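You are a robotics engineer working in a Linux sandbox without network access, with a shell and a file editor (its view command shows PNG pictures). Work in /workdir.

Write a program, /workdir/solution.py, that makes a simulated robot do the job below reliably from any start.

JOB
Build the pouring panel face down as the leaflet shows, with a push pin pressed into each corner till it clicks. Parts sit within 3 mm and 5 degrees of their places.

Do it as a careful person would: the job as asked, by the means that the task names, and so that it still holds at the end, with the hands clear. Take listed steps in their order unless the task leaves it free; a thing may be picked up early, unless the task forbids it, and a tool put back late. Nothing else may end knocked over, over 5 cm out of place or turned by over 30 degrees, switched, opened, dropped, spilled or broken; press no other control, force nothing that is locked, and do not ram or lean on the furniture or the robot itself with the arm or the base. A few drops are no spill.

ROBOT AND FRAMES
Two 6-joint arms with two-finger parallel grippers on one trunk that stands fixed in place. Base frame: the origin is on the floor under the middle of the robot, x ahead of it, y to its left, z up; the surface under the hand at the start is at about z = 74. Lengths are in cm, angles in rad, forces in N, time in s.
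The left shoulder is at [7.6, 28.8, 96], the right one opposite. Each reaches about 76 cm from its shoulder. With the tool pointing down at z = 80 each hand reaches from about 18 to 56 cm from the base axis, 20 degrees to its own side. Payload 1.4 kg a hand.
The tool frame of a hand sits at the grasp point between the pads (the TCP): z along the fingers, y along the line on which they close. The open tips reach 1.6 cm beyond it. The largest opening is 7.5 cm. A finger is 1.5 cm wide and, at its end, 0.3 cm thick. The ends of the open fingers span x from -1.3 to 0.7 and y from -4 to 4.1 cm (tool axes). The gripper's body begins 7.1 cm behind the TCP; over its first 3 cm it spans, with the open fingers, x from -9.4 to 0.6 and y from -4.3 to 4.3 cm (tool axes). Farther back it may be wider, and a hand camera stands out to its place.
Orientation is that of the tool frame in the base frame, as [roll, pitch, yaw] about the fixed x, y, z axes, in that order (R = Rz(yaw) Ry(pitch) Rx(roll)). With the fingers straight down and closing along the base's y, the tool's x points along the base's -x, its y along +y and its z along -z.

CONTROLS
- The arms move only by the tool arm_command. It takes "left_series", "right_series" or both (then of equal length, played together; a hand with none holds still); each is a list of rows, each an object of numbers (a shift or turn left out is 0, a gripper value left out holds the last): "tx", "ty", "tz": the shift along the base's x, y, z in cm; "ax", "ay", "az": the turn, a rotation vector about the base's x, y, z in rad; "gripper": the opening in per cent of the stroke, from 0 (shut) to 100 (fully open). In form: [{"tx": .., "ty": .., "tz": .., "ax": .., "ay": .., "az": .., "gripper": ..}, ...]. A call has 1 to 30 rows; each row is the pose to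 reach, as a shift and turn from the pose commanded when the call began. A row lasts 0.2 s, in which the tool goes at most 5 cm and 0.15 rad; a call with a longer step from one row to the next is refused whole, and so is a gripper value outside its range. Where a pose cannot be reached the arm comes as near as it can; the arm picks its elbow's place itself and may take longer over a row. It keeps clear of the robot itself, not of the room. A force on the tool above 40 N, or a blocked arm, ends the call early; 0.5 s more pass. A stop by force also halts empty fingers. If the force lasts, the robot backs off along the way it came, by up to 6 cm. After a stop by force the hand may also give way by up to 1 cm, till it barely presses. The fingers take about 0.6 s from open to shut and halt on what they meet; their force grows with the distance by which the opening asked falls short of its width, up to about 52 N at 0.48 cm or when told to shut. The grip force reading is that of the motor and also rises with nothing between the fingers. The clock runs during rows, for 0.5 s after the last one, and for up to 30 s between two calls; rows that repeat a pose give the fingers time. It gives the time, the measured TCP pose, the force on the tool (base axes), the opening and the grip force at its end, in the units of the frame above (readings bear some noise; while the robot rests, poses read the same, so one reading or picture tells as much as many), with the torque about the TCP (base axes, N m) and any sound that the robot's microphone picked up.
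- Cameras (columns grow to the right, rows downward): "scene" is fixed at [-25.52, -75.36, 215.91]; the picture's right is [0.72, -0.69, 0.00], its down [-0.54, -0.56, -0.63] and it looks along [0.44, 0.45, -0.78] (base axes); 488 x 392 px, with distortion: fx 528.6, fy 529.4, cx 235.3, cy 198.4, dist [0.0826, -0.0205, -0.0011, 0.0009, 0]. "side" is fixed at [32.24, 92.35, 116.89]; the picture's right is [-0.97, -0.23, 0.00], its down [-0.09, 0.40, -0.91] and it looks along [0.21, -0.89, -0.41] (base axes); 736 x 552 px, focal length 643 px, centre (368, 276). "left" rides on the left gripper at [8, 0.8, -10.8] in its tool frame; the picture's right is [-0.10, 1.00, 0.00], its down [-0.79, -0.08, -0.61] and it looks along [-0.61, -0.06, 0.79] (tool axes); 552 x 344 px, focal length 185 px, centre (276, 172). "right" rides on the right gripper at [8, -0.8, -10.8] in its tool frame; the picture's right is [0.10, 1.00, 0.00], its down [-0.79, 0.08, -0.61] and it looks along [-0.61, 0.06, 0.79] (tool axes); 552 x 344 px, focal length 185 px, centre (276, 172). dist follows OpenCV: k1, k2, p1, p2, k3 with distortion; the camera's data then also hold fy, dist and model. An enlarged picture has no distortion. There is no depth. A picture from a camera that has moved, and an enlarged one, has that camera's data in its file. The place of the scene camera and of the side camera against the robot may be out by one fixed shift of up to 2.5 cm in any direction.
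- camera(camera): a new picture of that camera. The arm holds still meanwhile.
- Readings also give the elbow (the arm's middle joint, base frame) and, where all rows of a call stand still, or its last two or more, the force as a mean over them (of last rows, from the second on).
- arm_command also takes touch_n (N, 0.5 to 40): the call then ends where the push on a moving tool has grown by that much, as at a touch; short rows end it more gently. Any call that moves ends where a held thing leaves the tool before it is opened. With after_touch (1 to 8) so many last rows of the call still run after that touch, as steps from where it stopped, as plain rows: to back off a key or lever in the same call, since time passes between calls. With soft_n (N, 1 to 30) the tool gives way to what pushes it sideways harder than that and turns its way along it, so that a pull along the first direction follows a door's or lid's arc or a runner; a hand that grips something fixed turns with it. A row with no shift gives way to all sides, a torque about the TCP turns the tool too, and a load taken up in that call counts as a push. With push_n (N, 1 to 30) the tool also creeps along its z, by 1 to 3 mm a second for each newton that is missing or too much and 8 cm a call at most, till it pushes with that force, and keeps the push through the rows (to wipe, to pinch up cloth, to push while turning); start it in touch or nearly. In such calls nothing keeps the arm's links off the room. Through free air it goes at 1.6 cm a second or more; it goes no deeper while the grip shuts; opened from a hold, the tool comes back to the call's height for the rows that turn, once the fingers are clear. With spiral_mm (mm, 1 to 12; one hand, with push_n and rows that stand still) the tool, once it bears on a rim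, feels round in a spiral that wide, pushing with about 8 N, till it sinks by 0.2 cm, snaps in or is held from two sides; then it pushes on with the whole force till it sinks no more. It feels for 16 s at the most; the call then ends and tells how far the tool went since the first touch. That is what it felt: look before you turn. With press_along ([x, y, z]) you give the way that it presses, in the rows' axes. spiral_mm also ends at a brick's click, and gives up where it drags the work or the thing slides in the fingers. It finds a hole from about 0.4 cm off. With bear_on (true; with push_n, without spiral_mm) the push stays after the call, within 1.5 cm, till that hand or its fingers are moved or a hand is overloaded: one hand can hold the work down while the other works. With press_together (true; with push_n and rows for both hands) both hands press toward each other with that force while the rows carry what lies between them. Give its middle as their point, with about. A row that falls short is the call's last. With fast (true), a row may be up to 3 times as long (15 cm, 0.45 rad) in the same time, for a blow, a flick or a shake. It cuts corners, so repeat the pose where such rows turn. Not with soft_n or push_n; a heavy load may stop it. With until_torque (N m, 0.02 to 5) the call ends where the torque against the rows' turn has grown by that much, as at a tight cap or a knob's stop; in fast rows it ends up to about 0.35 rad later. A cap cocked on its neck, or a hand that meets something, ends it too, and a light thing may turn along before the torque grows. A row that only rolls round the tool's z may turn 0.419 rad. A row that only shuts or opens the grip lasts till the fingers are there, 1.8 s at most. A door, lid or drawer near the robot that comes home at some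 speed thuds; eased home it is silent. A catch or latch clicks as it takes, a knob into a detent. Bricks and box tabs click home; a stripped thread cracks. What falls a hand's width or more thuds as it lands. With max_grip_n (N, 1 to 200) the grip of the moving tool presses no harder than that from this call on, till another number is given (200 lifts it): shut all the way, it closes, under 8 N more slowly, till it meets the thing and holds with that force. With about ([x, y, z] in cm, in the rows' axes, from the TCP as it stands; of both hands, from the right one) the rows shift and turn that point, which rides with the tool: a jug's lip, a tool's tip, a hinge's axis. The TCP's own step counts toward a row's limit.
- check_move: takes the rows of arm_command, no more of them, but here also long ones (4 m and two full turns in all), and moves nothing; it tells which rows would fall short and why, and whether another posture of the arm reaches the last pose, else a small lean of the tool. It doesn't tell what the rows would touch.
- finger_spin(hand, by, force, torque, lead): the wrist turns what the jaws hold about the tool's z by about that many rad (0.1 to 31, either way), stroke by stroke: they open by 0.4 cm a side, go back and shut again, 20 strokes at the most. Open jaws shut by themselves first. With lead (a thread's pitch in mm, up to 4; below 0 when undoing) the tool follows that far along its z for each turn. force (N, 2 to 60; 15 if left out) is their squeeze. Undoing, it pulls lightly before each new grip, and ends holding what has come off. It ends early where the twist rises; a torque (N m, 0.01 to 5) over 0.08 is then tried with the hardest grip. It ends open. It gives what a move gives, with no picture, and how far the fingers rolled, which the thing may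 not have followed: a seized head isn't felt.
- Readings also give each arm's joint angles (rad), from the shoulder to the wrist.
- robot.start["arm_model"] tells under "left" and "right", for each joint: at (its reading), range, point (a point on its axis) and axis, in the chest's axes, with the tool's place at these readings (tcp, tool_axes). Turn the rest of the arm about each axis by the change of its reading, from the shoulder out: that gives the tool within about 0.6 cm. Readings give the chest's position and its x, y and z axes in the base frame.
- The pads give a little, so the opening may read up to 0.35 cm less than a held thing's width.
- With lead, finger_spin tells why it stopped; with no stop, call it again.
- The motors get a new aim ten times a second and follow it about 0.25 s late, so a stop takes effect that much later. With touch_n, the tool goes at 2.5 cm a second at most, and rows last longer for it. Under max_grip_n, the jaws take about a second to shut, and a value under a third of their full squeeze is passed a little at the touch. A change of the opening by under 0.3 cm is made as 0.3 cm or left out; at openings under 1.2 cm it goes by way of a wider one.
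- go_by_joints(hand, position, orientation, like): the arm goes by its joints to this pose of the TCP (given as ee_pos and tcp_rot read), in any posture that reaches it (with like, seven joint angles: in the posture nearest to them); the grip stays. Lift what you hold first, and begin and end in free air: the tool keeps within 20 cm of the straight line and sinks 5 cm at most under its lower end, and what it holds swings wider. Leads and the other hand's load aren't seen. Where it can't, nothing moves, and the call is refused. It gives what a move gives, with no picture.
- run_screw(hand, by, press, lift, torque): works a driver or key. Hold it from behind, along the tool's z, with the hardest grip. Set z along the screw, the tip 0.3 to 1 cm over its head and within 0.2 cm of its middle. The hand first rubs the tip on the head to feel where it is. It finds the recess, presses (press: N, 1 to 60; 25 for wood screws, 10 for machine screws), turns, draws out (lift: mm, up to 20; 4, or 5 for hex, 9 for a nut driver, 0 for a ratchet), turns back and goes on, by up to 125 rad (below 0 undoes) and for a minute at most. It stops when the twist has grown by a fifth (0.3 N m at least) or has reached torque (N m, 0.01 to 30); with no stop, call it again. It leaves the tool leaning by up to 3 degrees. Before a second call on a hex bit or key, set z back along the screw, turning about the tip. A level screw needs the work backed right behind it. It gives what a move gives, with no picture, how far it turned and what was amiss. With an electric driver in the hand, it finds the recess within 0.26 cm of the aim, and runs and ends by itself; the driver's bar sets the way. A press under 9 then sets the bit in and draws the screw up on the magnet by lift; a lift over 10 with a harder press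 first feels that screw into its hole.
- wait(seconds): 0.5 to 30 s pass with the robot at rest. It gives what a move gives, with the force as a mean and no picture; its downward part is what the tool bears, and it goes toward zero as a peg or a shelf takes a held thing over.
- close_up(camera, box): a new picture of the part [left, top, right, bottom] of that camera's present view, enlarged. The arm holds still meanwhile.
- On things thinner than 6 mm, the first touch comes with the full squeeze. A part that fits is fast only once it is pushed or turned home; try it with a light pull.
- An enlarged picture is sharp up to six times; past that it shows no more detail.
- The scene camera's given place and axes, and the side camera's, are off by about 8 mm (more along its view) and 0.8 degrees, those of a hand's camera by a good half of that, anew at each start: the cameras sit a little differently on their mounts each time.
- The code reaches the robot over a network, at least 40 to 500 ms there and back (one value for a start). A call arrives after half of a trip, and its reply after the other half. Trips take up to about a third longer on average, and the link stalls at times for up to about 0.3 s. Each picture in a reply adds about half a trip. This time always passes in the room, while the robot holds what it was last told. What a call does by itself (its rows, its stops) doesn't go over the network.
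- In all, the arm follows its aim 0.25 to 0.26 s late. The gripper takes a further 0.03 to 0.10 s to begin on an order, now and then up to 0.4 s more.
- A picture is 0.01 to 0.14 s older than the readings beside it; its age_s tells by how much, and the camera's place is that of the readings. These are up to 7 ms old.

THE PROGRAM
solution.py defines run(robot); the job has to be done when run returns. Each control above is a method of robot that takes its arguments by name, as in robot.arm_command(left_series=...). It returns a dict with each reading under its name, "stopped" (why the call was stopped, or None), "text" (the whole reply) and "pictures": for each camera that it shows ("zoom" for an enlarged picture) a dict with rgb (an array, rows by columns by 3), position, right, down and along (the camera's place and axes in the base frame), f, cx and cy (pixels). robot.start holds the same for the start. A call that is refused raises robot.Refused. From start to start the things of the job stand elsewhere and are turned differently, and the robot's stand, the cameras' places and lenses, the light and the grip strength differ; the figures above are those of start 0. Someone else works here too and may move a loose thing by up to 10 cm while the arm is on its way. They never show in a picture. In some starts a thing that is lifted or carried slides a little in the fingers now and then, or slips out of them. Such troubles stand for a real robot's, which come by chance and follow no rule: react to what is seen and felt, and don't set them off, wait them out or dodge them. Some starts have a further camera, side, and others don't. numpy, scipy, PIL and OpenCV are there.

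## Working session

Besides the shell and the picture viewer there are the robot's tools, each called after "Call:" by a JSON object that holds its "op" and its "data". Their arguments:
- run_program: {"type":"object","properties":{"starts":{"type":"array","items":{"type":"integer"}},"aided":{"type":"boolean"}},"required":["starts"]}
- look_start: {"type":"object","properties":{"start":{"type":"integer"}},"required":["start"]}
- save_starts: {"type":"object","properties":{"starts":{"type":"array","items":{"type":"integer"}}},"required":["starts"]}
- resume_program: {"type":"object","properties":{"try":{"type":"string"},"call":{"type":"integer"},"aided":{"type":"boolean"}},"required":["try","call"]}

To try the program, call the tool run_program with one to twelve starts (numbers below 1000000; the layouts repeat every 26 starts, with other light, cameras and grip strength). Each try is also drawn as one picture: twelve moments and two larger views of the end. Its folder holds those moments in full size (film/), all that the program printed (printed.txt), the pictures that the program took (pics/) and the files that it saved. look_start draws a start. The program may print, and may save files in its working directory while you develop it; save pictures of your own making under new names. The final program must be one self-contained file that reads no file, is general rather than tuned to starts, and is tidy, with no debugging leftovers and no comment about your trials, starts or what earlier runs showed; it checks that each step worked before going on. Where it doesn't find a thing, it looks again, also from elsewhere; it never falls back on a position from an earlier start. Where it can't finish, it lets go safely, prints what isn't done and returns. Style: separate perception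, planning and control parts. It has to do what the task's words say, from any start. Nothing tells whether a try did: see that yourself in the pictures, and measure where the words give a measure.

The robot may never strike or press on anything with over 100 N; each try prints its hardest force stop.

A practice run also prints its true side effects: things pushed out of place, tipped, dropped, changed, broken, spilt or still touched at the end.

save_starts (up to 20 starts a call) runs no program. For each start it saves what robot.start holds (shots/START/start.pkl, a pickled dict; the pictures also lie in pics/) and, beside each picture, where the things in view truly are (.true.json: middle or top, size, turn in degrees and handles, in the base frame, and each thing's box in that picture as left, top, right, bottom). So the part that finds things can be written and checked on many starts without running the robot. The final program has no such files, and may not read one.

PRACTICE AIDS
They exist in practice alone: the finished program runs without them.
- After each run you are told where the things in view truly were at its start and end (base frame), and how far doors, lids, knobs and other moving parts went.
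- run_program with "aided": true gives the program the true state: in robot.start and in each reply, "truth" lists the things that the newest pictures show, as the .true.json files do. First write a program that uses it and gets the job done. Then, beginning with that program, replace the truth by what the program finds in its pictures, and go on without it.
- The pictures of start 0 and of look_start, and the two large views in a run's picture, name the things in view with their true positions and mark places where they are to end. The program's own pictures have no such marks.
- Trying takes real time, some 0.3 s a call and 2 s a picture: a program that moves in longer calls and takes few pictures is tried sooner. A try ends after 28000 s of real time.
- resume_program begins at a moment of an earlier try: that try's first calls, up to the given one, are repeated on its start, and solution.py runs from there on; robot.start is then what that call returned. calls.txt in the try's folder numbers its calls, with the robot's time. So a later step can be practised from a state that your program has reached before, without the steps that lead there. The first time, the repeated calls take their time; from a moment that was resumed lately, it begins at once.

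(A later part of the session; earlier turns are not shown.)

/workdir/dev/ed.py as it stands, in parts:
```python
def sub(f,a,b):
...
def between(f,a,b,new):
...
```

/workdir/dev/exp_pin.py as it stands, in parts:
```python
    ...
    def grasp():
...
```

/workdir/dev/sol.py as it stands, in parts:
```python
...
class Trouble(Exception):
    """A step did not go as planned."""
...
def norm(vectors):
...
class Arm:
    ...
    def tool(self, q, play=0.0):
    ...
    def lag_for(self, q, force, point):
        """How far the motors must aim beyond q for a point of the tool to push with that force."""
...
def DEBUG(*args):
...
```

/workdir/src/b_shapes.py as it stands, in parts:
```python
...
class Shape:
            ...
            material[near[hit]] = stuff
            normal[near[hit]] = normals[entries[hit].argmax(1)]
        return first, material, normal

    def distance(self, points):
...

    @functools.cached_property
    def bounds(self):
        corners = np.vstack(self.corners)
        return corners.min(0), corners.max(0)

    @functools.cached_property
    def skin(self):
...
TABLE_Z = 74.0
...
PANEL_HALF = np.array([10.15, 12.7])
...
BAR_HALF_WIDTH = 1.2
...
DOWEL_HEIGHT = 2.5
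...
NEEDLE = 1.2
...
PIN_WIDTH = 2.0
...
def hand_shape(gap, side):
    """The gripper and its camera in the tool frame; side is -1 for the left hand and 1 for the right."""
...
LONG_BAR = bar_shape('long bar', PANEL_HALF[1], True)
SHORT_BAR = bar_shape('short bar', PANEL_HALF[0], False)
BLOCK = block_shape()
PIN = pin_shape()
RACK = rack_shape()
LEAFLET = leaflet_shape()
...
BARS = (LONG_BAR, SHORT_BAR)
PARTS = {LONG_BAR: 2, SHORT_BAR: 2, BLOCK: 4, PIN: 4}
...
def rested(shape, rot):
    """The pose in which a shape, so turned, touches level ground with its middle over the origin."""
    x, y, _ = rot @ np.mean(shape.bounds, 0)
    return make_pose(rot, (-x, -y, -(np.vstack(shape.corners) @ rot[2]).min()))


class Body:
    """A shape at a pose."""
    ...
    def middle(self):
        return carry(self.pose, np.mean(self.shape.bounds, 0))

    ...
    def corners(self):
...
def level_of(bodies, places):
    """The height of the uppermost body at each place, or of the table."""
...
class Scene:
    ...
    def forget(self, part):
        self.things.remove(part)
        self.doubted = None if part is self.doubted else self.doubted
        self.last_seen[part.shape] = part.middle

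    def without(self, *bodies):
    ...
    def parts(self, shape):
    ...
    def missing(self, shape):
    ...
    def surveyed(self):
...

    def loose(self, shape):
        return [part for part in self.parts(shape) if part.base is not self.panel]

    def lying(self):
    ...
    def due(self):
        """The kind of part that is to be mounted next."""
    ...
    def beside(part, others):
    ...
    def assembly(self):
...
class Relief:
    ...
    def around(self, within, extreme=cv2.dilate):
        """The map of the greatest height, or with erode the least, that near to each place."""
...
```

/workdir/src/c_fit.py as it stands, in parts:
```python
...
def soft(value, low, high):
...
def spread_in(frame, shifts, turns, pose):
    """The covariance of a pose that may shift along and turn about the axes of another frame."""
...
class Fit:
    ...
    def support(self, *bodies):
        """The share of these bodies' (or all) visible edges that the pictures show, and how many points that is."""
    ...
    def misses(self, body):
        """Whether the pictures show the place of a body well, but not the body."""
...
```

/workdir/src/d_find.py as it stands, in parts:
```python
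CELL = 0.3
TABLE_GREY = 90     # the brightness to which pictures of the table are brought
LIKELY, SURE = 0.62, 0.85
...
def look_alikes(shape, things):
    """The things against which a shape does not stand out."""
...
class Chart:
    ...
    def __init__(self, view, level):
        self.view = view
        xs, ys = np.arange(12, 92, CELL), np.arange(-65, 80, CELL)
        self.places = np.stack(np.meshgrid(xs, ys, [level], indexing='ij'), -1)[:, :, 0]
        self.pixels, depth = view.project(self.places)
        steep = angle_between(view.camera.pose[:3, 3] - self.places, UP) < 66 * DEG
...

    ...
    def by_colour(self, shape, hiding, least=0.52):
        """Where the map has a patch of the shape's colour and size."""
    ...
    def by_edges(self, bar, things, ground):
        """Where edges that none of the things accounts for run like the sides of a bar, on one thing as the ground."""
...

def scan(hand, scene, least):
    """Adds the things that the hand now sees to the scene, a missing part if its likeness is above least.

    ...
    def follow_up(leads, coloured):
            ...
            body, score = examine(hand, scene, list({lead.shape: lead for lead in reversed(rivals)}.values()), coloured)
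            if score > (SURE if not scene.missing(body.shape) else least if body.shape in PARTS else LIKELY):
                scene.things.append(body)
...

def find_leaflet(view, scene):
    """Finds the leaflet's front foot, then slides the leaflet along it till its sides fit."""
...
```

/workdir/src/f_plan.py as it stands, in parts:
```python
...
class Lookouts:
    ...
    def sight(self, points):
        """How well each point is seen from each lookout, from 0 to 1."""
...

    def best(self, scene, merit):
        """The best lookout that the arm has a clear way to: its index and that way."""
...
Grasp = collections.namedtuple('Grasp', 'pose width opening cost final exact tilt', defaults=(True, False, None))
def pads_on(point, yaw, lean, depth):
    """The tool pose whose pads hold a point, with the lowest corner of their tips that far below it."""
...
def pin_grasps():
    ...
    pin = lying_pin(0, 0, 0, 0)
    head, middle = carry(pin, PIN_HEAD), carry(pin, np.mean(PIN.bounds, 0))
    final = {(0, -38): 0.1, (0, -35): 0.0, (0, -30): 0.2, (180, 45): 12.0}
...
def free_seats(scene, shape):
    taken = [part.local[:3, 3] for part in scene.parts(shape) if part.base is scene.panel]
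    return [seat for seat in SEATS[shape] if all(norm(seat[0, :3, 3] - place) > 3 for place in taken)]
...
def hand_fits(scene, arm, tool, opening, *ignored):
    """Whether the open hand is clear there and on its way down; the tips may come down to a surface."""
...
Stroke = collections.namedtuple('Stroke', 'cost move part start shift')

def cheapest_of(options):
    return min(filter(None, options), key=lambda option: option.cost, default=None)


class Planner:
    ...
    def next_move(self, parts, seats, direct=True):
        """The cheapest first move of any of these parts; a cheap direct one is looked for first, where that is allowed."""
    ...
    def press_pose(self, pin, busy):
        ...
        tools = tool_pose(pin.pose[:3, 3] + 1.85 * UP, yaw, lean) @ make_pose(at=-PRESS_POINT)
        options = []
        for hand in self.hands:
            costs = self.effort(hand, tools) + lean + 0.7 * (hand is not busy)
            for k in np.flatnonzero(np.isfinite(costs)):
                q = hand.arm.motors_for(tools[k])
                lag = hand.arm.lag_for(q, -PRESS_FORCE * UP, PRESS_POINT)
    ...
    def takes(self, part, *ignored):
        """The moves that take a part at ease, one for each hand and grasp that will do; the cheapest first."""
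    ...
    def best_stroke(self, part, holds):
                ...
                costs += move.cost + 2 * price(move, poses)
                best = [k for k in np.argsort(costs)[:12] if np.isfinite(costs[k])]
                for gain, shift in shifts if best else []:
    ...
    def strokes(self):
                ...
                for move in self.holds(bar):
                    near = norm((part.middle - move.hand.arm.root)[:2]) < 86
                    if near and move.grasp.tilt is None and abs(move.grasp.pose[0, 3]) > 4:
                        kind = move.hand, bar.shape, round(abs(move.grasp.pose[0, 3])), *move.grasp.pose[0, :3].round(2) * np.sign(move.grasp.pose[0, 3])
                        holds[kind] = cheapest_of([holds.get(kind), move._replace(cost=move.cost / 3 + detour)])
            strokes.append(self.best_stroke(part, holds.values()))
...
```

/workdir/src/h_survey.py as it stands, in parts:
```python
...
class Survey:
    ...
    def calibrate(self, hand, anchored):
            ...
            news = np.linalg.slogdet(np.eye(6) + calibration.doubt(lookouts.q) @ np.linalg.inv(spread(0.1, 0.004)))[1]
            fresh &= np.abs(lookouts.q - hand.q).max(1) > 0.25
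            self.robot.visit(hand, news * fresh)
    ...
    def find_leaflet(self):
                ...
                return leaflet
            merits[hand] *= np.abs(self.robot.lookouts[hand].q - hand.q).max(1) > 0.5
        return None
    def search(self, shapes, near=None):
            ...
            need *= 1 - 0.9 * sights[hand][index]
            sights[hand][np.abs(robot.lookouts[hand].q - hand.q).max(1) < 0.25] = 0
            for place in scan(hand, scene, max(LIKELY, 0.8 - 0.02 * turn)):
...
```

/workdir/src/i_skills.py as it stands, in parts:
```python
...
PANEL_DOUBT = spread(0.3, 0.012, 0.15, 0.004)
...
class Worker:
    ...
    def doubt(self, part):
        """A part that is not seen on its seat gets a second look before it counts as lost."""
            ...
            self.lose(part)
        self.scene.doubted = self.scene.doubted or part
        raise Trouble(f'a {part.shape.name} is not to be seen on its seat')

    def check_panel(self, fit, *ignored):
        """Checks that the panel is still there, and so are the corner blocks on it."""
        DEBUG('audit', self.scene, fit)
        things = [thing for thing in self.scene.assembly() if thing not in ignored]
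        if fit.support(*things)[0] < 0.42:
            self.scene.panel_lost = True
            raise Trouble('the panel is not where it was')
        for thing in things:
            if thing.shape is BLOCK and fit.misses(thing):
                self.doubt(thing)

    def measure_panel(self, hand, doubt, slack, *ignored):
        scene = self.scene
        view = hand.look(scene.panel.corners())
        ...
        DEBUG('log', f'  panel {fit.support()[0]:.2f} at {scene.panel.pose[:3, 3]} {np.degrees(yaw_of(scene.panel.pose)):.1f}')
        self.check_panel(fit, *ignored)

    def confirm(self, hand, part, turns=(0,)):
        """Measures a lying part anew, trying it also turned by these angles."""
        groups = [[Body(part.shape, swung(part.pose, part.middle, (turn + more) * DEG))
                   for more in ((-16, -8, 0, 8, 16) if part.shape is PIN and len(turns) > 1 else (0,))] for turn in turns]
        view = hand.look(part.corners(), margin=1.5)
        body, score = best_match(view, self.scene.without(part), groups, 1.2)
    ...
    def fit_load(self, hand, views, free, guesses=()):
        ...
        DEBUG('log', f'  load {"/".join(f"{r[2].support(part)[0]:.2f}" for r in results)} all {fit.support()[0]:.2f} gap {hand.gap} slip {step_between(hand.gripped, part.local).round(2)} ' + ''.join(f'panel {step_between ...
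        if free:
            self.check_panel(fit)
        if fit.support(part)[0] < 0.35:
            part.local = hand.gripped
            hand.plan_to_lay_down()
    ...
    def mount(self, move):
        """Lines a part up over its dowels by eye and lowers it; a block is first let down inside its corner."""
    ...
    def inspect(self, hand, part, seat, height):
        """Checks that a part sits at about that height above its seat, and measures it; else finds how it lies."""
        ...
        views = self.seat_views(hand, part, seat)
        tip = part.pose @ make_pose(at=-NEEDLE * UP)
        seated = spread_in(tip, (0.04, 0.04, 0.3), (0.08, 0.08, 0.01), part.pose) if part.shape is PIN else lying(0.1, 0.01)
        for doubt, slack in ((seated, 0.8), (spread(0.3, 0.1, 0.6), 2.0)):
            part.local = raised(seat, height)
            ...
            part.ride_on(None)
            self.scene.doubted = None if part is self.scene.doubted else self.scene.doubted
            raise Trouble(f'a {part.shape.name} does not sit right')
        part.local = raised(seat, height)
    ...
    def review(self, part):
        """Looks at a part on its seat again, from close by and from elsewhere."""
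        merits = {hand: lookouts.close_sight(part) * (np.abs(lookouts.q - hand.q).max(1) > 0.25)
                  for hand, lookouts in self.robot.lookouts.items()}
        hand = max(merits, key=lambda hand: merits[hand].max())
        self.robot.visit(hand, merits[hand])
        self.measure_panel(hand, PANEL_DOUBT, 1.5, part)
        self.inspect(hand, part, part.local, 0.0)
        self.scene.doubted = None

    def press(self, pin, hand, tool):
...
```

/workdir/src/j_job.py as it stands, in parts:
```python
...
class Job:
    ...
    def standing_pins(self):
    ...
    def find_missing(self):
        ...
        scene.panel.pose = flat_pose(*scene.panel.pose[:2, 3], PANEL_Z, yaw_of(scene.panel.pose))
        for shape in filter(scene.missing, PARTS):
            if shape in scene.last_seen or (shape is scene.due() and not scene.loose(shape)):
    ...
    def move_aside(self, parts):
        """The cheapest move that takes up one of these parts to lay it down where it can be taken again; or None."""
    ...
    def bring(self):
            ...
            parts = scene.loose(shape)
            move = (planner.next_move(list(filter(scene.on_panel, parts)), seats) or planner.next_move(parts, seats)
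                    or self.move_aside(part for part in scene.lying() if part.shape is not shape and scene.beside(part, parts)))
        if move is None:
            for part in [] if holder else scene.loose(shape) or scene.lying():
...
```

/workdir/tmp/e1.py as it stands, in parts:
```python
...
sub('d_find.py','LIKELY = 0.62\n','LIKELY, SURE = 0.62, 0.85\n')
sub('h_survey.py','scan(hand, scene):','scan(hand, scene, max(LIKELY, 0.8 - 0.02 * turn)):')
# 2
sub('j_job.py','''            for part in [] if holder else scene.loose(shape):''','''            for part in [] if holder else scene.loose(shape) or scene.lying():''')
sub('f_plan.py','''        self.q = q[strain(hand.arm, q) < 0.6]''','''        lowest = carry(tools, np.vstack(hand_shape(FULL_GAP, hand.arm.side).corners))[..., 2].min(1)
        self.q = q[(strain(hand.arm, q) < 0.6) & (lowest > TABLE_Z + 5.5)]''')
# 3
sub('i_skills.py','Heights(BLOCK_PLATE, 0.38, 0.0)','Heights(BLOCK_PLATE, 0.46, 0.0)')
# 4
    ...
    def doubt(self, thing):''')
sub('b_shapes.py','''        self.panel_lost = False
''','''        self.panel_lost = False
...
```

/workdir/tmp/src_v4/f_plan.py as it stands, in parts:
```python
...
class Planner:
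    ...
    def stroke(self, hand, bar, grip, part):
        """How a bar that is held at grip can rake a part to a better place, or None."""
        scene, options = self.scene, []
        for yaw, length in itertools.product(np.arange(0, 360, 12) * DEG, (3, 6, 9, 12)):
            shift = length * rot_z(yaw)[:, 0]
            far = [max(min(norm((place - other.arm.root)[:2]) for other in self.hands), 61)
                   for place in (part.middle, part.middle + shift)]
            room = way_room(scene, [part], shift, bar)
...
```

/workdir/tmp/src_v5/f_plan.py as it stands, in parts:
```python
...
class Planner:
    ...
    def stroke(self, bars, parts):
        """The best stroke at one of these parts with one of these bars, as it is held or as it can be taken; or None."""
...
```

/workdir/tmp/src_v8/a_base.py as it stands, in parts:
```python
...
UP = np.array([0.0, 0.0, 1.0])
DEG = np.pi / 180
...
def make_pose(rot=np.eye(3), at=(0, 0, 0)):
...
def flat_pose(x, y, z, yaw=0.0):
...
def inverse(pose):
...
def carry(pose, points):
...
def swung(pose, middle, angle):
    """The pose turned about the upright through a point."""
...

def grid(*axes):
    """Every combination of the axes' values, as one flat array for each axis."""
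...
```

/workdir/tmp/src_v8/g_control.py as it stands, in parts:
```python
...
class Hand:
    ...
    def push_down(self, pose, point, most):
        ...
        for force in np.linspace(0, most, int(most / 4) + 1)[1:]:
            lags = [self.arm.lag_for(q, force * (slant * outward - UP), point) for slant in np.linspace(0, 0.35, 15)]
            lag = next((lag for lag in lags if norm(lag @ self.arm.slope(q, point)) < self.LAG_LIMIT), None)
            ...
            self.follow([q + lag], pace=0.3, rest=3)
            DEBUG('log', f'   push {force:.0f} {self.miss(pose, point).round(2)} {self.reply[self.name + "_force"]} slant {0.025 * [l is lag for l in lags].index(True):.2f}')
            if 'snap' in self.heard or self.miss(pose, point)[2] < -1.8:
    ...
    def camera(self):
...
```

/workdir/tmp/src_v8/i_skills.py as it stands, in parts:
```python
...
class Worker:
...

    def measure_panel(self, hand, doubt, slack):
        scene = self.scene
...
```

```bash
cd /workdir; cat > tmp/e2.py <<'E'
import sys; sys.path.insert(0,'dev')
from ed import *
sub('b_shapes.py','''        self.doubted = None if part is self.doubted else self.doubted
''','')
sub('i_skills.py','''            self.scene.doubted = None if part is self.scene.doubted else self.scene.doubted
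''','')
sub('i_skills.py','self.scene.doubted = self.scene.doubted or part','self.scene.doubted = part')
between('i_skills.py','    def check_panel(self, fit, *ignored):','    def measure_panel','''    def check_panel(self, fit, *ignored):
        if fit.support(*(thing for thing in self.scene.assembly() if thing not in ignored))[0] < 0.42:
            self.scene.panel_lost = True
            raise Trouble('the panel is not where it was')

    def check_blocks(self, fit):
        """A block sits on so little of its dowel that a touch can take it off again."""
        DEBUG('audit', self.scene, fit)
        for thing in self.scene.assembly():
            if thing.shape is BLOCK and fit.misses(thing):
                self.doubt(thing)

''')
sub('i_skills.py','def measure_panel(self, hand, doubt, slack, *ignored):','def measure_panel(self, hand, doubt, slack):')
sub('i_skills.py','''        self.check_panel(fit, *ignored)''','''        self.check_panel(fit)''')
sub('i_skills.py','''        if free:
            self.check_panel(fit)
''','''        if free:
            self.check_panel(fit)
            self.check_blocks(fit)
''')
sub('i_skills.py','''        self.measure_panel(hand, PANEL_DOUBT, 1.5, part)
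        self.inspect(hand, part, part.local, 0.0)
        self.scene.doubted = None
''','''        self.inspect(hand, part, part.local, 0.0)
''')
sub('f_plan.py','''    def best(self, scene, merit):''','''    def close_sight(self, body):
        """How well a body is seen as a whole from each lookout away from the present one; the nearer the better."""
        arm = self.hand.arm
        far = norm((arm.tool(self.q) @ arm.mount())[:, :3, 3] - body.middle)
        return self.sight(body.corners()).min(1) * self.elsewhere(0.25) / np.maximum(far, 20)

    def elsewhere(self, by):
        """Which lookouts differ from where the arm stands by more than that in some joint."""
        return np.abs(self.q - self.hand.q).max(1) > by

    def best(self, scene, merit):''')
sub('i_skills.py','''        merits = {hand: lookouts.close_sight(part) * (np.abs(lookouts.q - hand.q).max(1) > 0.25)
                  for hand, lookouts in self.robot.lookouts.items()}
''','''        merits = {hand: lookouts.close_sight(part) for hand, lookouts in self.robot.lookouts.items()}
''')
sub('h_survey.py','fresh &= np.abs(lookouts.q - hand.q).max(1) > 0.25','fresh &= lookouts.elsewhere(0.25)')
sub('h_survey.py','merits[hand] *= np.abs(self.robot.lookouts[hand].q - hand.q).max(1) > 0.5','merits[hand] *= self.robot.lookouts[hand].elsewhere(0.5)')
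sub('h_survey.py','sights[hand][np.abs(robot.lookouts[hand].q - hand.q).max(1) < 0.25] = 0','sights[hand][~robot.lookouts[hand].elsewhere(0.25)] = 0')
sub('j_job.py','''        for shape in filter(scene.missing, PARTS):''','''        if scene.doubted in scene.assembly():
            self.worker.review(scene.doubted)
        scene.doubted = None
        for shape in filter(scene.missing, PARTS):''')
E
python3 tmp/e2.py; python3 dev/build.py exp_job; cat dev/exp_drop.py; awk 'length>120 && !/DEBUG\(/ {print FILENAME": "FNR": "length}' src/*.py
```

```text
"""the job, with parts let go on purpose over the panel"""
import exp_job as E
from xp import *
E.MAXTR=16
mount=Worker.mount; DONE=set(); RNG=[]
def dropping(s,move):
    hand,part,sc=move.hand,move.part,s.scene
    if not RNG: RNG.append(np.random.default_rng(int(E.R.start['pictures'][hand.name]['rgb'].sum())))
    rng=RNG[0]; key=len(sc.assembly())
    if key in DONE or rng.random()>{PIN:0.3,BLOCK:0.6}.get(part.shape,0.6): DONE.add(key); return mount(s,move)
    DONE.add(key)
    for _ in range(200):
        at=sc.panel.pose[:3,3]+np.r_[rng.uniform(-7,10),rng.uniform(-15,15),rng.uniform(6,9)]
        P=make_pose(rot_of(rng.normal(0,(.2,.2,.6)))@(move.put if rng.random()<.5 else part.pose)[:3,:3],at)@make_pose(at=-np.mean(part.shape.bounds,0))
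        tool=P@inverse(part.local); q=hand.arm.motors_for(tool)
        if np.isfinite(strain(hand.arm,q)) and sc.clearance(carry(tool,outline(hand,7.5)),part)>1.5 and route(sc,hand,q): break
    else: return mount(s,move)
    s.robot.go(hand,q); E.log(f'DROP {part.shape.name} at {(part.middle-sc.panel.pose[:3,3]).round(1)}')
    hand.release(min(move.grasp.opening+1,7.5)); sc.forget(part); hand.withdraw()
    IMS.clear(); side(E.R,part.middle*(1,1,0)+(0,0,75),17,'scene',f'{E.R.n} drop'); os.makedirs('v',exist_ok=True); cv2.imwrite(f'v/{E.R.n:04d}_d.jpg',IMS.pop())
import os
Worker.mount=dropping
run=E.run
src/b_shapes.py: 356: 127
src/b_shapes.py: 360: 131
src/b_shapes.py: 386: 124
src/b_shapes.py: 398: 124
src/d_find.py: 23: 123
src/d_find.py: 257: 124
src/d_find.py: 268: 123
src/f_plan.py: 124: 122
src/f_plan.py: 146: 122
src/f_plan.py: 275: 121
src/f_plan.py: 361: 123
src/f_plan.py: 375: 124
src/f_plan.py: 376: 124
src/f_plan.py: 378: 122
src/f_plan.py: 436: 125
src/f_plan.py: 454: 127
src/f_plan.py: 477: 128
src/f_plan.py: 490: 153
src/f_plan.py: 515: 128
src/g_control.py: 59: 124
src/h_survey.py: 146: 179
src/i_skills.py: 61: 122
src/i_skills.py: 84: 122
src/i_skills.py: 271: 124
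src/j_job.py: 27: 126
src/j_job.py: 31: 127
src/j_job.py: 76: 124
src/j_job.py: 95: 126
src/j_job.py: 126: 128
```

```bash
cd /workdir; awk 'length>120 && !/DEBUG\(/ {print FILENAME":"FNR":"$0}' src/*.py | cut -c5-; sed -n 110,170p src/e_kinematics.py; cat dev/build.py
```

```text
b_shapes.py:356:        return next((shape for shape, count in PARTS.items() if len(self.parts(shape)) - len(self.loose(shape)) < count), None)
b_shapes.py:360:        return np.all(np.abs(carry(inverse(self.panel.pose) @ part.pose, part.shape.skin)[:, :2]) < PANEL_HALF + 0.5, axis=1).any()
b_shapes.py:386:    PLACES = np.stack(np.meshgrid(np.arange(10, 94, STEP), np.arange(-70, 82, STEP), [TABLE_Z], indexing='ij'), -1)[:, :, 0]
b_shapes.py:398:        return extreme(self.heights, cv2.getStructuringElement(cv2.MORPH_ELLIPSE, (2 * round(within / self.STEP) + 1,) * 2))
d_find.py:23:    return soft(rgb.min(-1), 1.3 * TABLE_GREY, 1.6 * TABLE_GREY) * soft(np.ptp(rgb, axis=-1) / (rgb.max(-1) + 1), 0.3, 0.2)
d_find.py:257:    follow_up([lead for shape in (*PARTS, RACK) for lead in chart.by_colour(shape, look_alikes(shape, scene.things))], True)
d_find.py:268:        guesses = [Body(LEAFLET, flat_pose(*lead.place, lead.yaw) @ flat_pose(0, along, 0)) for along in range(-14, 15, 2)]
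f_plan.py:124:    return [Grasp(flat_pose(0, 0, 0, flip) @ pads_on((along - hole, 0, 1.0), 0, lean * DEG, 0.7), 2 * BAR_HALF_WIDTH, 4.2,
f_plan.py:146:    across = [Grasp(inverse(pin) @ pads_on(head, yaw * DEG, lean * DEG, 0.75), PIN_WIDTH, 3.5, cost, (yaw, lean) in final)
f_plan.py:275:        """Places, as frames, with level room for a part all round: not before the panel, and on it only if it is due."""
f_plan.py:361:        """The cheapest first move of any of these parts; a cheap direct one is looked for first, where that is allowed."""
f_plan.py:375:            costs = move.cost + self.effort(move.hand, poses @ move.grasp.pose) + 0.01 * norm(poses[:, :3, 3] - part.middle)
f_plan.py:376:            options += [move._replace(cost=costs[k], put=poses[k]) for k in np.argsort(costs)[:80] if np.isfinite(costs[k])]
f_plan.py:378:                     if hand_fits(self.scene, move.hand.arm, move.put @ move.grasp.pose, move.grasp.opening, part)), None)
f_plan.py:436:        """The rake's shifts along a way that would bring a part nearer or into reach, however it turns; with their gains."""
f_plan.py:454:        points = np.vstack([carry(inverse(grasp.pose), bar.shape.skin), hand_shape(round(grasp.width, 1), arm.side).skin[::2]])
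f_plan.py:477:                    options += [Stroke(total, move, part, pose, shift) for total, pose in zip(totals, poses[best]) if total < 2]
f_plan.py:490:                        kind = move.hand, bar.shape, round(abs(move.grasp.pose[0, 3])), *move.grasp.pose[0, :3].round(2) * np.sign(move.grasp.pose[0, 3])
f_plan.py:515:                if np.isfinite(cost) and hand_fits(self.scene, move.hand.arm, tool, move.grasp.opening, *self.scene.assembly()):
g_control.py:59:        effort = np.max([norm(steps[:, :3]) / 4, norm(steps[:, 3:]) / 0.12, np.abs(np.diff(fine, axis=0)).max(1) / 0.12], 0)
h_survey.py:146:        need = around(scene.panel.middle + (3, 0, 0), 45) * (level_of(scene.without(*(hand.load for hand in robot.hands)), cells) < TABLE_Z + 7) * (x > scene.panel.middle[0] - 23)
i_skills.py:61:                   for more in ((-16, -8, 0, 8, 16) if part.shape is PIN and len(turns) > 1 else (0,))] for turn in turns]
i_skills.py:84:            deeper = (part.middle - carry(hand.pose @ local, np.mean(part.shape.bounds, 0))) @ views[0].camera.pose[:3, 2]
i_skills.py:271:        seated = spread_in(tip, (0.04, 0.04, 0.3), (0.08, 0.08, 0.01), part.pose) if part.shape is PIN else lying(0.1, 0.01)
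j_job.py:27:        return [pin for pin in self.scene.parts(PIN) if pin.base is self.scene.panel and pin.local[2, 3] > DOWEL_HEIGHT + 0.1]
j_job.py:31:        left = {shape.name: len(free_seats(self.scene, shape)) + len(self.standing_pins()) * (shape is PIN) for shape in PARTS}
j_job.py:76:        """While there is a bar to rake with, takes a step to bring in a part that is out of reach; tells whether it did."""
j_job.py:95:        return cheapest_of(self.planner.next_move([part], free_seats(self.scene, part.shape), direct=False) for part in parts)
j_job.py:126:                    or self.move_aside(part for part in scene.lying() if part.shape is not shape and scene.beside(part, parts)))

    def lag_for(self, q, force, point):
        """How far the motors must aim beyond q for a point of the tool to push with that force."""
        return self.slope(q, point) @ force / 100 * (1 / STIFFNESS + np.r_[0, self.errors[SAG], 0])

    def steepest(self, pose, points):
        """The turn of one joint alone that takes the points 1 cm lower most steeply, and the way that they go."""
        slopes = np.array([self.slope(self.motors_for(pose), point) for point in points])
        mean = slopes.mean(0)
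        joint = np.argmax(np.abs(mean[:, 2]) / (norm(mean) + norm(np.ptp(slopes, axis=0)) + 3))
        return -np.eye(6)[joint] / mean[joint, 2], -mean[joint] / mean[joint, 2]


class Calibration:
    """Learns an arm's errors from how its camera saw the panel; with anchored, the panel's place is known."""

    SIGHTING_DOUBT = spread(0.06, 0.002)

    def __init__(self, arm, panel, anchored):
        self.arm, self.panel = arm, panel
        self.mean = np.r_[ERROR_MEAN, panel.pose[:2, 3], yaw_of(panel.pose)]
        self.spread = np.r_[ERROR_SPREAD, np.array([6, 6, 0.2]) * (1e-4 if anchored else 1)]
        self.state = np.zeros(len(self.mean))
        self.covariance = np.eye(len(self.mean))
        self.sightings = []

    def unpack(self, state):
        *errors, x, y, yaw = self.mean + self.spread * state
        return np.array(errors), flat_pose(x, y, PANEL_Z, yaw)

    def predict(self, state, q, play):
        errors, panel = self.unpack(state)
        return inverse(panel) @ self.arm.links(q, play, errors)[-1] @ self.arm.mount(errors)

    def doubt(self, q):
        """The covariance of the camera's pose against the panel at these joint angles."""
        trials = np.array([self.predict(self.state + step, q, 0.0) for step in 1e-3 * np.eye(len(self.state))])
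        slope = step_between(self.panel.pose @ self.predict(self.state, q, 0.0), self.panel.pose @ trials) / 1e-3
        return np.einsum('a...i,ab,b...j->...ij', slope, self.covariance, slope, optimize=True)

    def add(self, q, play, camera, doubt):
        weight = np.linalg.cholesky(np.linalg.inv(doubt + self.SIGHTING_DOUBT))
        self.sightings.append((q, play, inverse(self.panel.pose) @ camera, weight))
        qs, plays, seen, weights = map(np.array, zip(*self.sightings))

        def misses(state):
            steps = step_between(self.panel.pose @ self.predict(state, qs, plays), self.panel.pose @ seen)
            scaled = (steps[:, None] @ weights)[:, 0]
            return np.r_[(scaled / (1 + (scaled ** 2).sum(1, keepdims=True) / 100) ** 0.25).ravel(), state]

        best = least_squares(misses, self.state, method='lm', xtol=1e-3, ftol=1e-3)
        self.state, self.covariance = best.x, np.linalg.inv(best.jac.T @ best.jac)
        self.arm.errors, self.panel.pose = self.unpack(self.state)
import glob,sys,re
src=''.join(open(f).read() for f in sorted(glob.glob('/workdir/src/*.py')))
open('/workdir/dev/sol.py','w').write(src+'\n\ndef DEBUG(*args):\n    pass\n')
if len(sys.argv)>1:
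    if sys.argv[1]=='final': open('/workdir/solution.py','w').write(re.sub(r'(?m)^ *DEBUG\(.*\n','',src))
    else: open('/workdir/solution.py','w').write(f'import os; os.environ["OMP_NUM_THREADS"]=os.environ["OPENBLAS_NUM_THREADS"]="1"\nimport sys; sys.path.insert(0,"/workdir/dev")\nfrom {sys.argv[1]} import run\n')
```

```bash
cd /workdir; cat > tmp/e3.py <<'E'
import sys; sys.path.insert(0,'dev')
from ed import *
sub('b_shapes.py','''        return next((shape for shape, count in PARTS.items() if len(self.parts(shape)) - len(self.loose(shape)) < count), None)
''','''        return next((shape for shape, count in PARTS.items() if len(self.mounted(shape)) < count), None)
''')
sub('b_shapes.py','''    def loose(self, shape):''','''    def mounted(self, shape):
        return [part for part in self.parts(shape) if part.base is self.panel]

    def loose(self, shape):''')
sub('b_shapes.py','''        return np.all(np.abs(carry(inverse(self.panel.pose) @ part.pose, part.shape.skin)[:, :2]) < PANEL_HALF + 0.5, axis=1).any()
''','''        points = carry(inverse(self.panel.pose) @ part.pose, part.shape.skin)
        return np.all(np.abs(points[:, :2]) < PANEL_HALF + 0.5, axis=1).any()
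''')
sub('a_base.py','''def grid(*axes):''','''def level_map(xs, ys, z):
    """The points of a level grid, as an array of xs by ys by 3."""
    return np.stack(np.meshgrid(xs, ys, [z], indexing='ij'), -1)[:, :, 0]


def grid(*axes):''')
sub('b_shapes.py',"np.stack(np.meshgrid(np.arange(10, 94, STEP), np.arange(-70, 82, STEP), [TABLE_Z], indexing='ij'), -1)[:, :, 0]","level_map(np.arange(10, 94, STEP), np.arange(-70, 82, STEP), TABLE_Z)")
sub('d_find.py','''        xs, ys = np.arange(12, 92, CELL), np.arange(-65, 80, CELL)
        self.places = np.stack(np.meshgrid(xs, ys, [level], indexing='ij'), -1)[:, :, 0]
''','''        self.places = level_map(np.arange(12, 92, CELL), np.arange(-65, 80, CELL), level)
''')
sub('b_shapes.py','''        return extreme(self.heights, cv2.getStructuringElement(cv2.MORPH_ELLIPSE, (2 * round(within / self.STEP) + 1,) * 2))
''','''        width = 2 * round(within / self.STEP) + 1
        return extreme(self.heights, cv2.getStructuringElement(cv2.MORPH_ELLIPSE, (width, width)))
''')
sub('d_find.py','''    return soft(rgb.min(-1), 1.3 * TABLE_GREY, 1.6 * TABLE_GREY) * soft(np.ptp(rgb, axis=-1) / (rgb.max(-1) + 1), 0.3, 0.2)
''','''    vivid = np.ptp(rgb, axis=-1) / (rgb.max(-1) + 1)
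    return soft(rgb.min(-1), 1.3 * TABLE_GREY, 1.6 * TABLE_GREY) * soft(vivid, 0.3, 0.2)
''')
between('d_find.py','    follow_up([lead for shape in (*PARTS, RACK)','def find_leaflet','''    patches = [chart.by_colour(shape, look_alikes(shape, scene.things)) for shape in (*PARTS, RACK)]
    follow_up(sum(patches, []), coloured=True)
    for bar in BARS:
        if scene.surveyed() and scene.missing(bar):
            follow_up(chart.by_edges(bar, scene.things, scene.panel)[:3], coloured=False)
    return unsure


''')
sub('d_find.py','''        guesses = [Body(LEAFLET, flat_pose(*lead.place, lead.yaw) @ flat_pose(0, along, 0)) for along in range(-14, 15, 2)]
''','''        foot = flat_pose(*lead.place, lead.yaw)
        guesses = [Body(LEAFLET, foot @ flat_pose(0, along, 0)) for along in range(-14, 15, 2)]
''')
sub('f_plan.py','''    return [Grasp(flat_pose(0, 0, 0, flip) @ pads_on((along - hole, 0, 1.0), 0, lean * DEG, 0.7), 2 * BAR_HALF_WIDTH, 4.2,
                  (lean - 8) ** 2 / 2500 + {6: 0.0, 7.5: 0.6}.get(along, 0.1), 4 < along < 8)
            for flip in (0, np.pi) for along in (2.8, 4.5, 6, 7.5, hole) for lean in range(-25, 46, 10)]
''','''    places = {2.8: 0.1, 4.5: 0.1, 6: 0.0, 7.5: 0.6, hole: 0.1}     # from the hole, with their costs
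    return [Grasp(flat_pose(0, 0, 0, flip) @ pads_on((along - hole, 0, 1.0), 0, lean * DEG, 0.7),
                  2 * BAR_HALF_WIDTH, 4.2, cost + (lean - 8) ** 2 / 2500, final=4 < along < 8)
            for flip in (0, np.pi) for along, cost in places.items() for lean in range(-25, 46, 10)]
''')
sub('f_plan.py','''    across = [Grasp(inverse(pin) @ pads_on(head, yaw * DEG, lean * DEG, 0.75), PIN_WIDTH, 3.5, cost, (yaw, lean) in final)
              for (yaw, lean), cost in ways.items()]
''','''    across = [Grasp(inverse(pin) @ pads_on(head, yaw * DEG, lean * DEG, 0.75), PIN_WIDTH, 3.5, cost,
                    final=(yaw, lean) in final)
              for (yaw, lean), cost in ways.items()]
''')
sub('f_plan.py','"""Places, as frames, with level room for a part all round: not before the panel, and on it only if it is due."""','"""Frames with level room for a part all round: not before the panel, and on it only if the part is due."""')
sub('f_plan.py','"""The cheapest first move of any of these parts; a cheap direct one is looked for first, where that is allowed."""','"""The cheapest first move of any of these parts; with direct, a cheap one without relays will do."""')
sub('f_plan.py','''            costs = move.cost + self.effort(move.hand, poses @ move.grasp.pose) + 0.01 * norm(poses[:, :3, 3] - part.middle)
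            options += [move._replace(cost=costs[k], put=poses[k]) for k in np.argsort(costs)[:80] if np.isfinite(costs[k])]
        return next((move for move in sorted(options, key=lambda move: move.cost)
                     if hand_fits(self.scene, move.hand.arm, move.put @ move.grasp.pose, move.grasp.opening, part)), None)
''','''            costs = move.cost + self.effort(move.hand, poses @ move.grasp.pose)
            costs += 0.01 * norm(poses[:, :3, 3] - part.middle)
            options += [move._replace(cost=costs[k], put=poses[k]) for k in least(costs, 80)]
        for move in by_cost(options):
            if hand_fits(self.scene, move.hand.arm, move.put @ move.grasp.pose, move.grasp.opening, part):
                return move
        return None
''')
sub('f_plan.py','''def cheapest_of(options):
    return min(filter(None, options), key=lambda option: option.cost, default=None)
''','''def by_cost(options):
    return sorted(filter(None, options), key=lambda option: option.cost)


def cheapest_of(options):
    return next(iter(by_cost(options)), None)


def least(costs, count):
    """The indices of up to so many of the lowest costs that are finite."""
    return [k for k in np.argsort(costs)[:count] if np.isfinite(costs[k])]
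''')
sub('f_plan.py','''best = [k for k in np.argsort(costs)[:12] if np.isfinite(costs[k])]''','best = least(costs, 12)')
sub('f_plan.py','''"""The rake's shifts along a way that would bring a part nearer or into reach, however it turns; with their gains."""''','''"""The rake's shifts along a way that bring a part nearer or into reach however it turns, with their gains."""''')
sub('f_plan.py','''        points = np.vstack([carry(inverse(grasp.pose), bar.shape.skin), hand_shape(round(grasp.width, 1), arm.side).skin[::2]])
''','''        fingers = hand_shape(round(grasp.width, 1), arm.side).skin[::2]
        points = np.vstack([carry(inverse(grasp.pose), bar.shape.skin), fingers])
''')
sub('f_plan.py','''                    options += [Stroke(total, move, part, pose, shift) for total, pose in zip(totals, poses[best]) if total < 2]
        return next(filter(self.stroke_is_clear, sorted(options, key=lambda stroke: stroke.cost)[:4000]), None)
''','''                    options += [Stroke(total, move, part, pose, shift)
                                for total, pose in zip(totals, poses[best]) if total < 2]
        return next(filter(self.stroke_is_clear, by_cost(options)[:4000]), None)
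''')
sub('f_plan.py','''                    near = norm((part.middle - move.hand.arm.root)[:2]) < 86
                    if near and move.grasp.tilt is None and abs(move.grasp.pose[0, 3]) > 4:
                        kind = move.hand, bar.shape, round(abs(move.grasp.pose[0, 3])), *move.grasp.pose[0, :3].round(2) * np.sign(move.grasp.pose[0, 3])
''','''                    *axes, along = move.grasp.pose[0] * np.sign(move.grasp.pose[0, 3])
                    near = norm((part.middle - move.hand.arm.root)[:2]) < 86
                    if near and move.grasp.tilt is None and along > 4:
                        kind = move.hand, bar.shape, round(along), *np.round(axes, 2)
''')
sub('f_plan.py','''        options = []
        for bar in [thing for thing in self.scene.assembly() if thing.shape in BARS]:
            for move in self.takes(bar):
                tool = goal @ inverse(self.scene.panel.pose) @ move.take
''','''        scene, options = self.scene, []
        for bar in scene.mounted(LONG_BAR) + scene.mounted(SHORT_BAR):
            for move in self.takes(bar):
                tool = goal @ inverse(scene.panel.pose) @ move.take
''')
sub('f_plan.py','hand_fits(self.scene, move.hand.arm, tool, move.grasp.opening, *self.scene.assembly())','hand_fits(scene, move.hand.arm, tool, move.grasp.opening, *scene.assembly())')
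sub('f_plan.py','''    taken = [part.local[:3, 3] for part in scene.parts(shape) if part.base is scene.panel]''','''    taken = [part.local[:3, 3] for part in scene.mounted(shape)]''')
sub('g_control.py','''        effort = np.max([norm(steps[:, :3]) / 4, norm(steps[:, 3:]) / 0.12, np.abs(np.diff(fine, axis=0)).max(1) / 0.12], 0)
''','''        turns = np.maximum(norm(steps[:, 3:]), np.abs(np.diff(fine, axis=0)).max(1))
        effort = np.maximum(norm(steps[:, :3]) / 4, turns / 0.12)
''')
sub('h_survey.py','''        need = around(scene.panel.middle + (3, 0, 0), 45) * (level_of(scene.without(*(hand.load for hand in robot.hands)), cells) < TABLE_Z + 7) * (x > scene.panel.middle[0] - 23)
''','''        low = level_of(scene.without(*(hand.load for hand in robot.hands)), cells) < TABLE_Z + 7
        need = around(scene.panel.middle + (3, 0, 0), 45) * low * (x > scene.panel.middle[0] - 23)
''')
sub('i_skills.py','''        groups = [[Body(part.shape, swung(part.pose, part.middle, (turn + more) * DEG))
                   for more in ((-16, -8, 0, 8, 16) if part.shape is PIN and len(turns) > 1 else (0,))] for turn in turns]
''','''        around = (-16, -8, 0, 8, 16) if part.shape is PIN and len(turns) > 1 else (0,)
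        groups = [[Body(part.shape, swung(part.pose, part.middle, (turn + more) * DEG)) for more in around]
                  for turn in turns]
''')
sub('i_skills.py','''            deeper = (part.middle - carry(hand.pose @ local, np.mean(part.shape.bounds, 0))) @ views[0].camera.pose[:3, 2]
''','''            deeper = (part.middle - carry(hand.pose @ local, part.shape.middle)) @ views[0].camera.pose[:3, 2]
''')
sub('b_shapes.py','''    @functools.cached_property
    def skin(self):''','''    @functools.cached_property
    def middle(self):
        return np.mean(self.bounds, 0)

    @functools.cached_property
    def skin(self):''')
sub('b_shapes.py','rot @ np.mean(shape.bounds, 0)','rot @ shape.middle')
sub('b_shapes.py','np.mean(self.shape.bounds, 0)','self.shape.middle')
sub('f_plan.py','np.mean(PIN.bounds, 0)','PIN.middle')
sub('i_skills.py','np.mean(part.shape.bounds, 0)','part.shape.middle')
sub('i_skills.py','''        tip = part.pose @ make_pose(at=-NEEDLE * UP)
        seated = spread_in(tip, (0.04, 0.04, 0.3), (0.08, 0.08, 0.01), part.pose) if part.shape is PIN else lying(0.1, 0.01)
''','''        seated = lying(0.1, 0.01)
        if part.shape is PIN:
            seated = spread_in(part.pose @ make_pose(at=-NEEDLE * UP), (0.04, 0.04, 0.3), (0.08, 0.08, 0.01), part.pose)
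''')
sub('i_skills.py','''        for thing in self.scene.assembly():
            if thing.shape is BLOCK and fit.misses(thing):
                self.doubt(thing)
''','''        for block in filter(fit.misses, self.scene.mounted(BLOCK)):
            self.doubt(block)
''')
sub('j_job.py','''[pin for pin in self.scene.parts(PIN) if pin.base is self.scene.panel and pin.local[2, 3] > DOWEL_HEIGHT + 0.1]''','''[pin for pin in self.scene.mounted(PIN) if pin.local[2, 3] > DOWEL_HEIGHT + 0.1]''')
sub('j_job.py','''        left = {shape.name: len(free_seats(self.scene, shape)) + len(self.standing_pins()) * (shape is PIN) for shape in PARTS}
        return {name: count for name, count in left.items() if count}
''','''        left = {shape: len(free_seats(self.scene, shape)) for shape in PARTS}
        left[PIN] += len(self.standing_pins())
        return {shape.name: count for shape, count in left.items() if count}
''')
sub('j_job.py','"""While there is a bar to rake with, takes a step to bring in a part that is out of reach; tells whether it did."""','"""While there is a bar to rake with, works on bringing in a part out of reach; tells whether it did."""')
sub('j_job.py','''        return cheapest_of(self.planner.next_move([part], free_seats(self.scene, part.shape), direct=False) for part in parts)
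''','''        return cheapest_of(self.planner.next_move([part], free_seats(self.scene, part.shape), direct=False)
                           for part in parts)
''')
sub('j_job.py','''            move = (planner.next_move(list(filter(scene.on_panel, parts)), seats) or planner.next_move(parts, seats)
                    or self.move_aside(part for part in scene.lying() if part.shape is not shape and scene.beside(part, parts)))
''','''            in_the_way = (part for part in scene.lying() if part.shape is not shape and scene.beside(part, parts))
            move = (planner.next_move(list(filter(scene.on_panel, parts)), seats) or planner.next_move(parts, seats)
                    or self.move_aside(in_the_way))
''')
sub('d_find.py','def scan(hand, scene, least):','def scan(hand, scene, enough):')
sub('d_find.py','a missing part if its likeness is above least.','a missing part if its likeness is above enough.')
sub('d_find.py','''            if score > (SURE if not scene.missing(body.shape) else least if body.shape in PARTS else LIKELY):''','''            needed = enough if body.shape in PARTS else LIKELY
            if score > (needed if scene.missing(body.shape) else SURE):''')
sub('f_plan.py','def least(costs, count):','def lowest_of(costs, count):')
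sub('f_plan.py','in least(costs, 80)','in lowest_of(costs, 80)')
sub('f_plan.py','best = least(costs, 12)','best = lowest_of(costs, 12)')
sub('g_control.py','''            lags = [self.arm.lag_for(q, force * (slant * outward - UP), point) for slant in np.linspace(0, 0.35, 15)]''','''            lags = (self.arm.lag_for(q, force * (slant * outward - UP), point) for slant in np.linspace(0, 0.35, 15))''')
sub('g_control.py',''' slant {0.025 * [l is lag for l in lags].index(True):.2f}''','')
E
python3 tmp/e3.py; python3 dev/build.py exp_job; awk 'length>120 && !/DEBUG\(/ {print FILENAME":"FNR":"$0}' src/*.py; export OMP_NUM_THREADS=1 OPENBLAS_NUM_THREADS=1; (timeout 500 python3 dev/jobsim.py 20 | tail -4) & timeout 500 python3 dev/jobsim.py 17 | tail -4; wait
```

```text
20 rS(Fc79,-25>78,-36;-8)(Fc78,-36>72,-39;-14)y44,-22 lLm1.9 PULL lLm0.3 rSm1.0 lPy49,26 rCy39,27 lSm1.0 lCm0.3 lCm0.3 rCm1.8 lCm1.8 rPm0.1 lPm0.1 rPm1.9 rPy40,-11 rPm1.9 | t22 max3
17 rS(Fc77,-43>67,-46;-14)(Fp81,-30>77,-21;-10)(Fp77,-21>68,-14;-15)y54,-22 lLm1.9 PULL lLm0.1 rSm1.0 rCy40,23 rPey41,-17 rPy35,18 rSm1.1 lCm0.3 lCm0.3 lCm1.8 rCm1.8 rPm0.1 rPm0.1 lPm1.9 rPy43,-17 rPm1.9 | t43 max8
```

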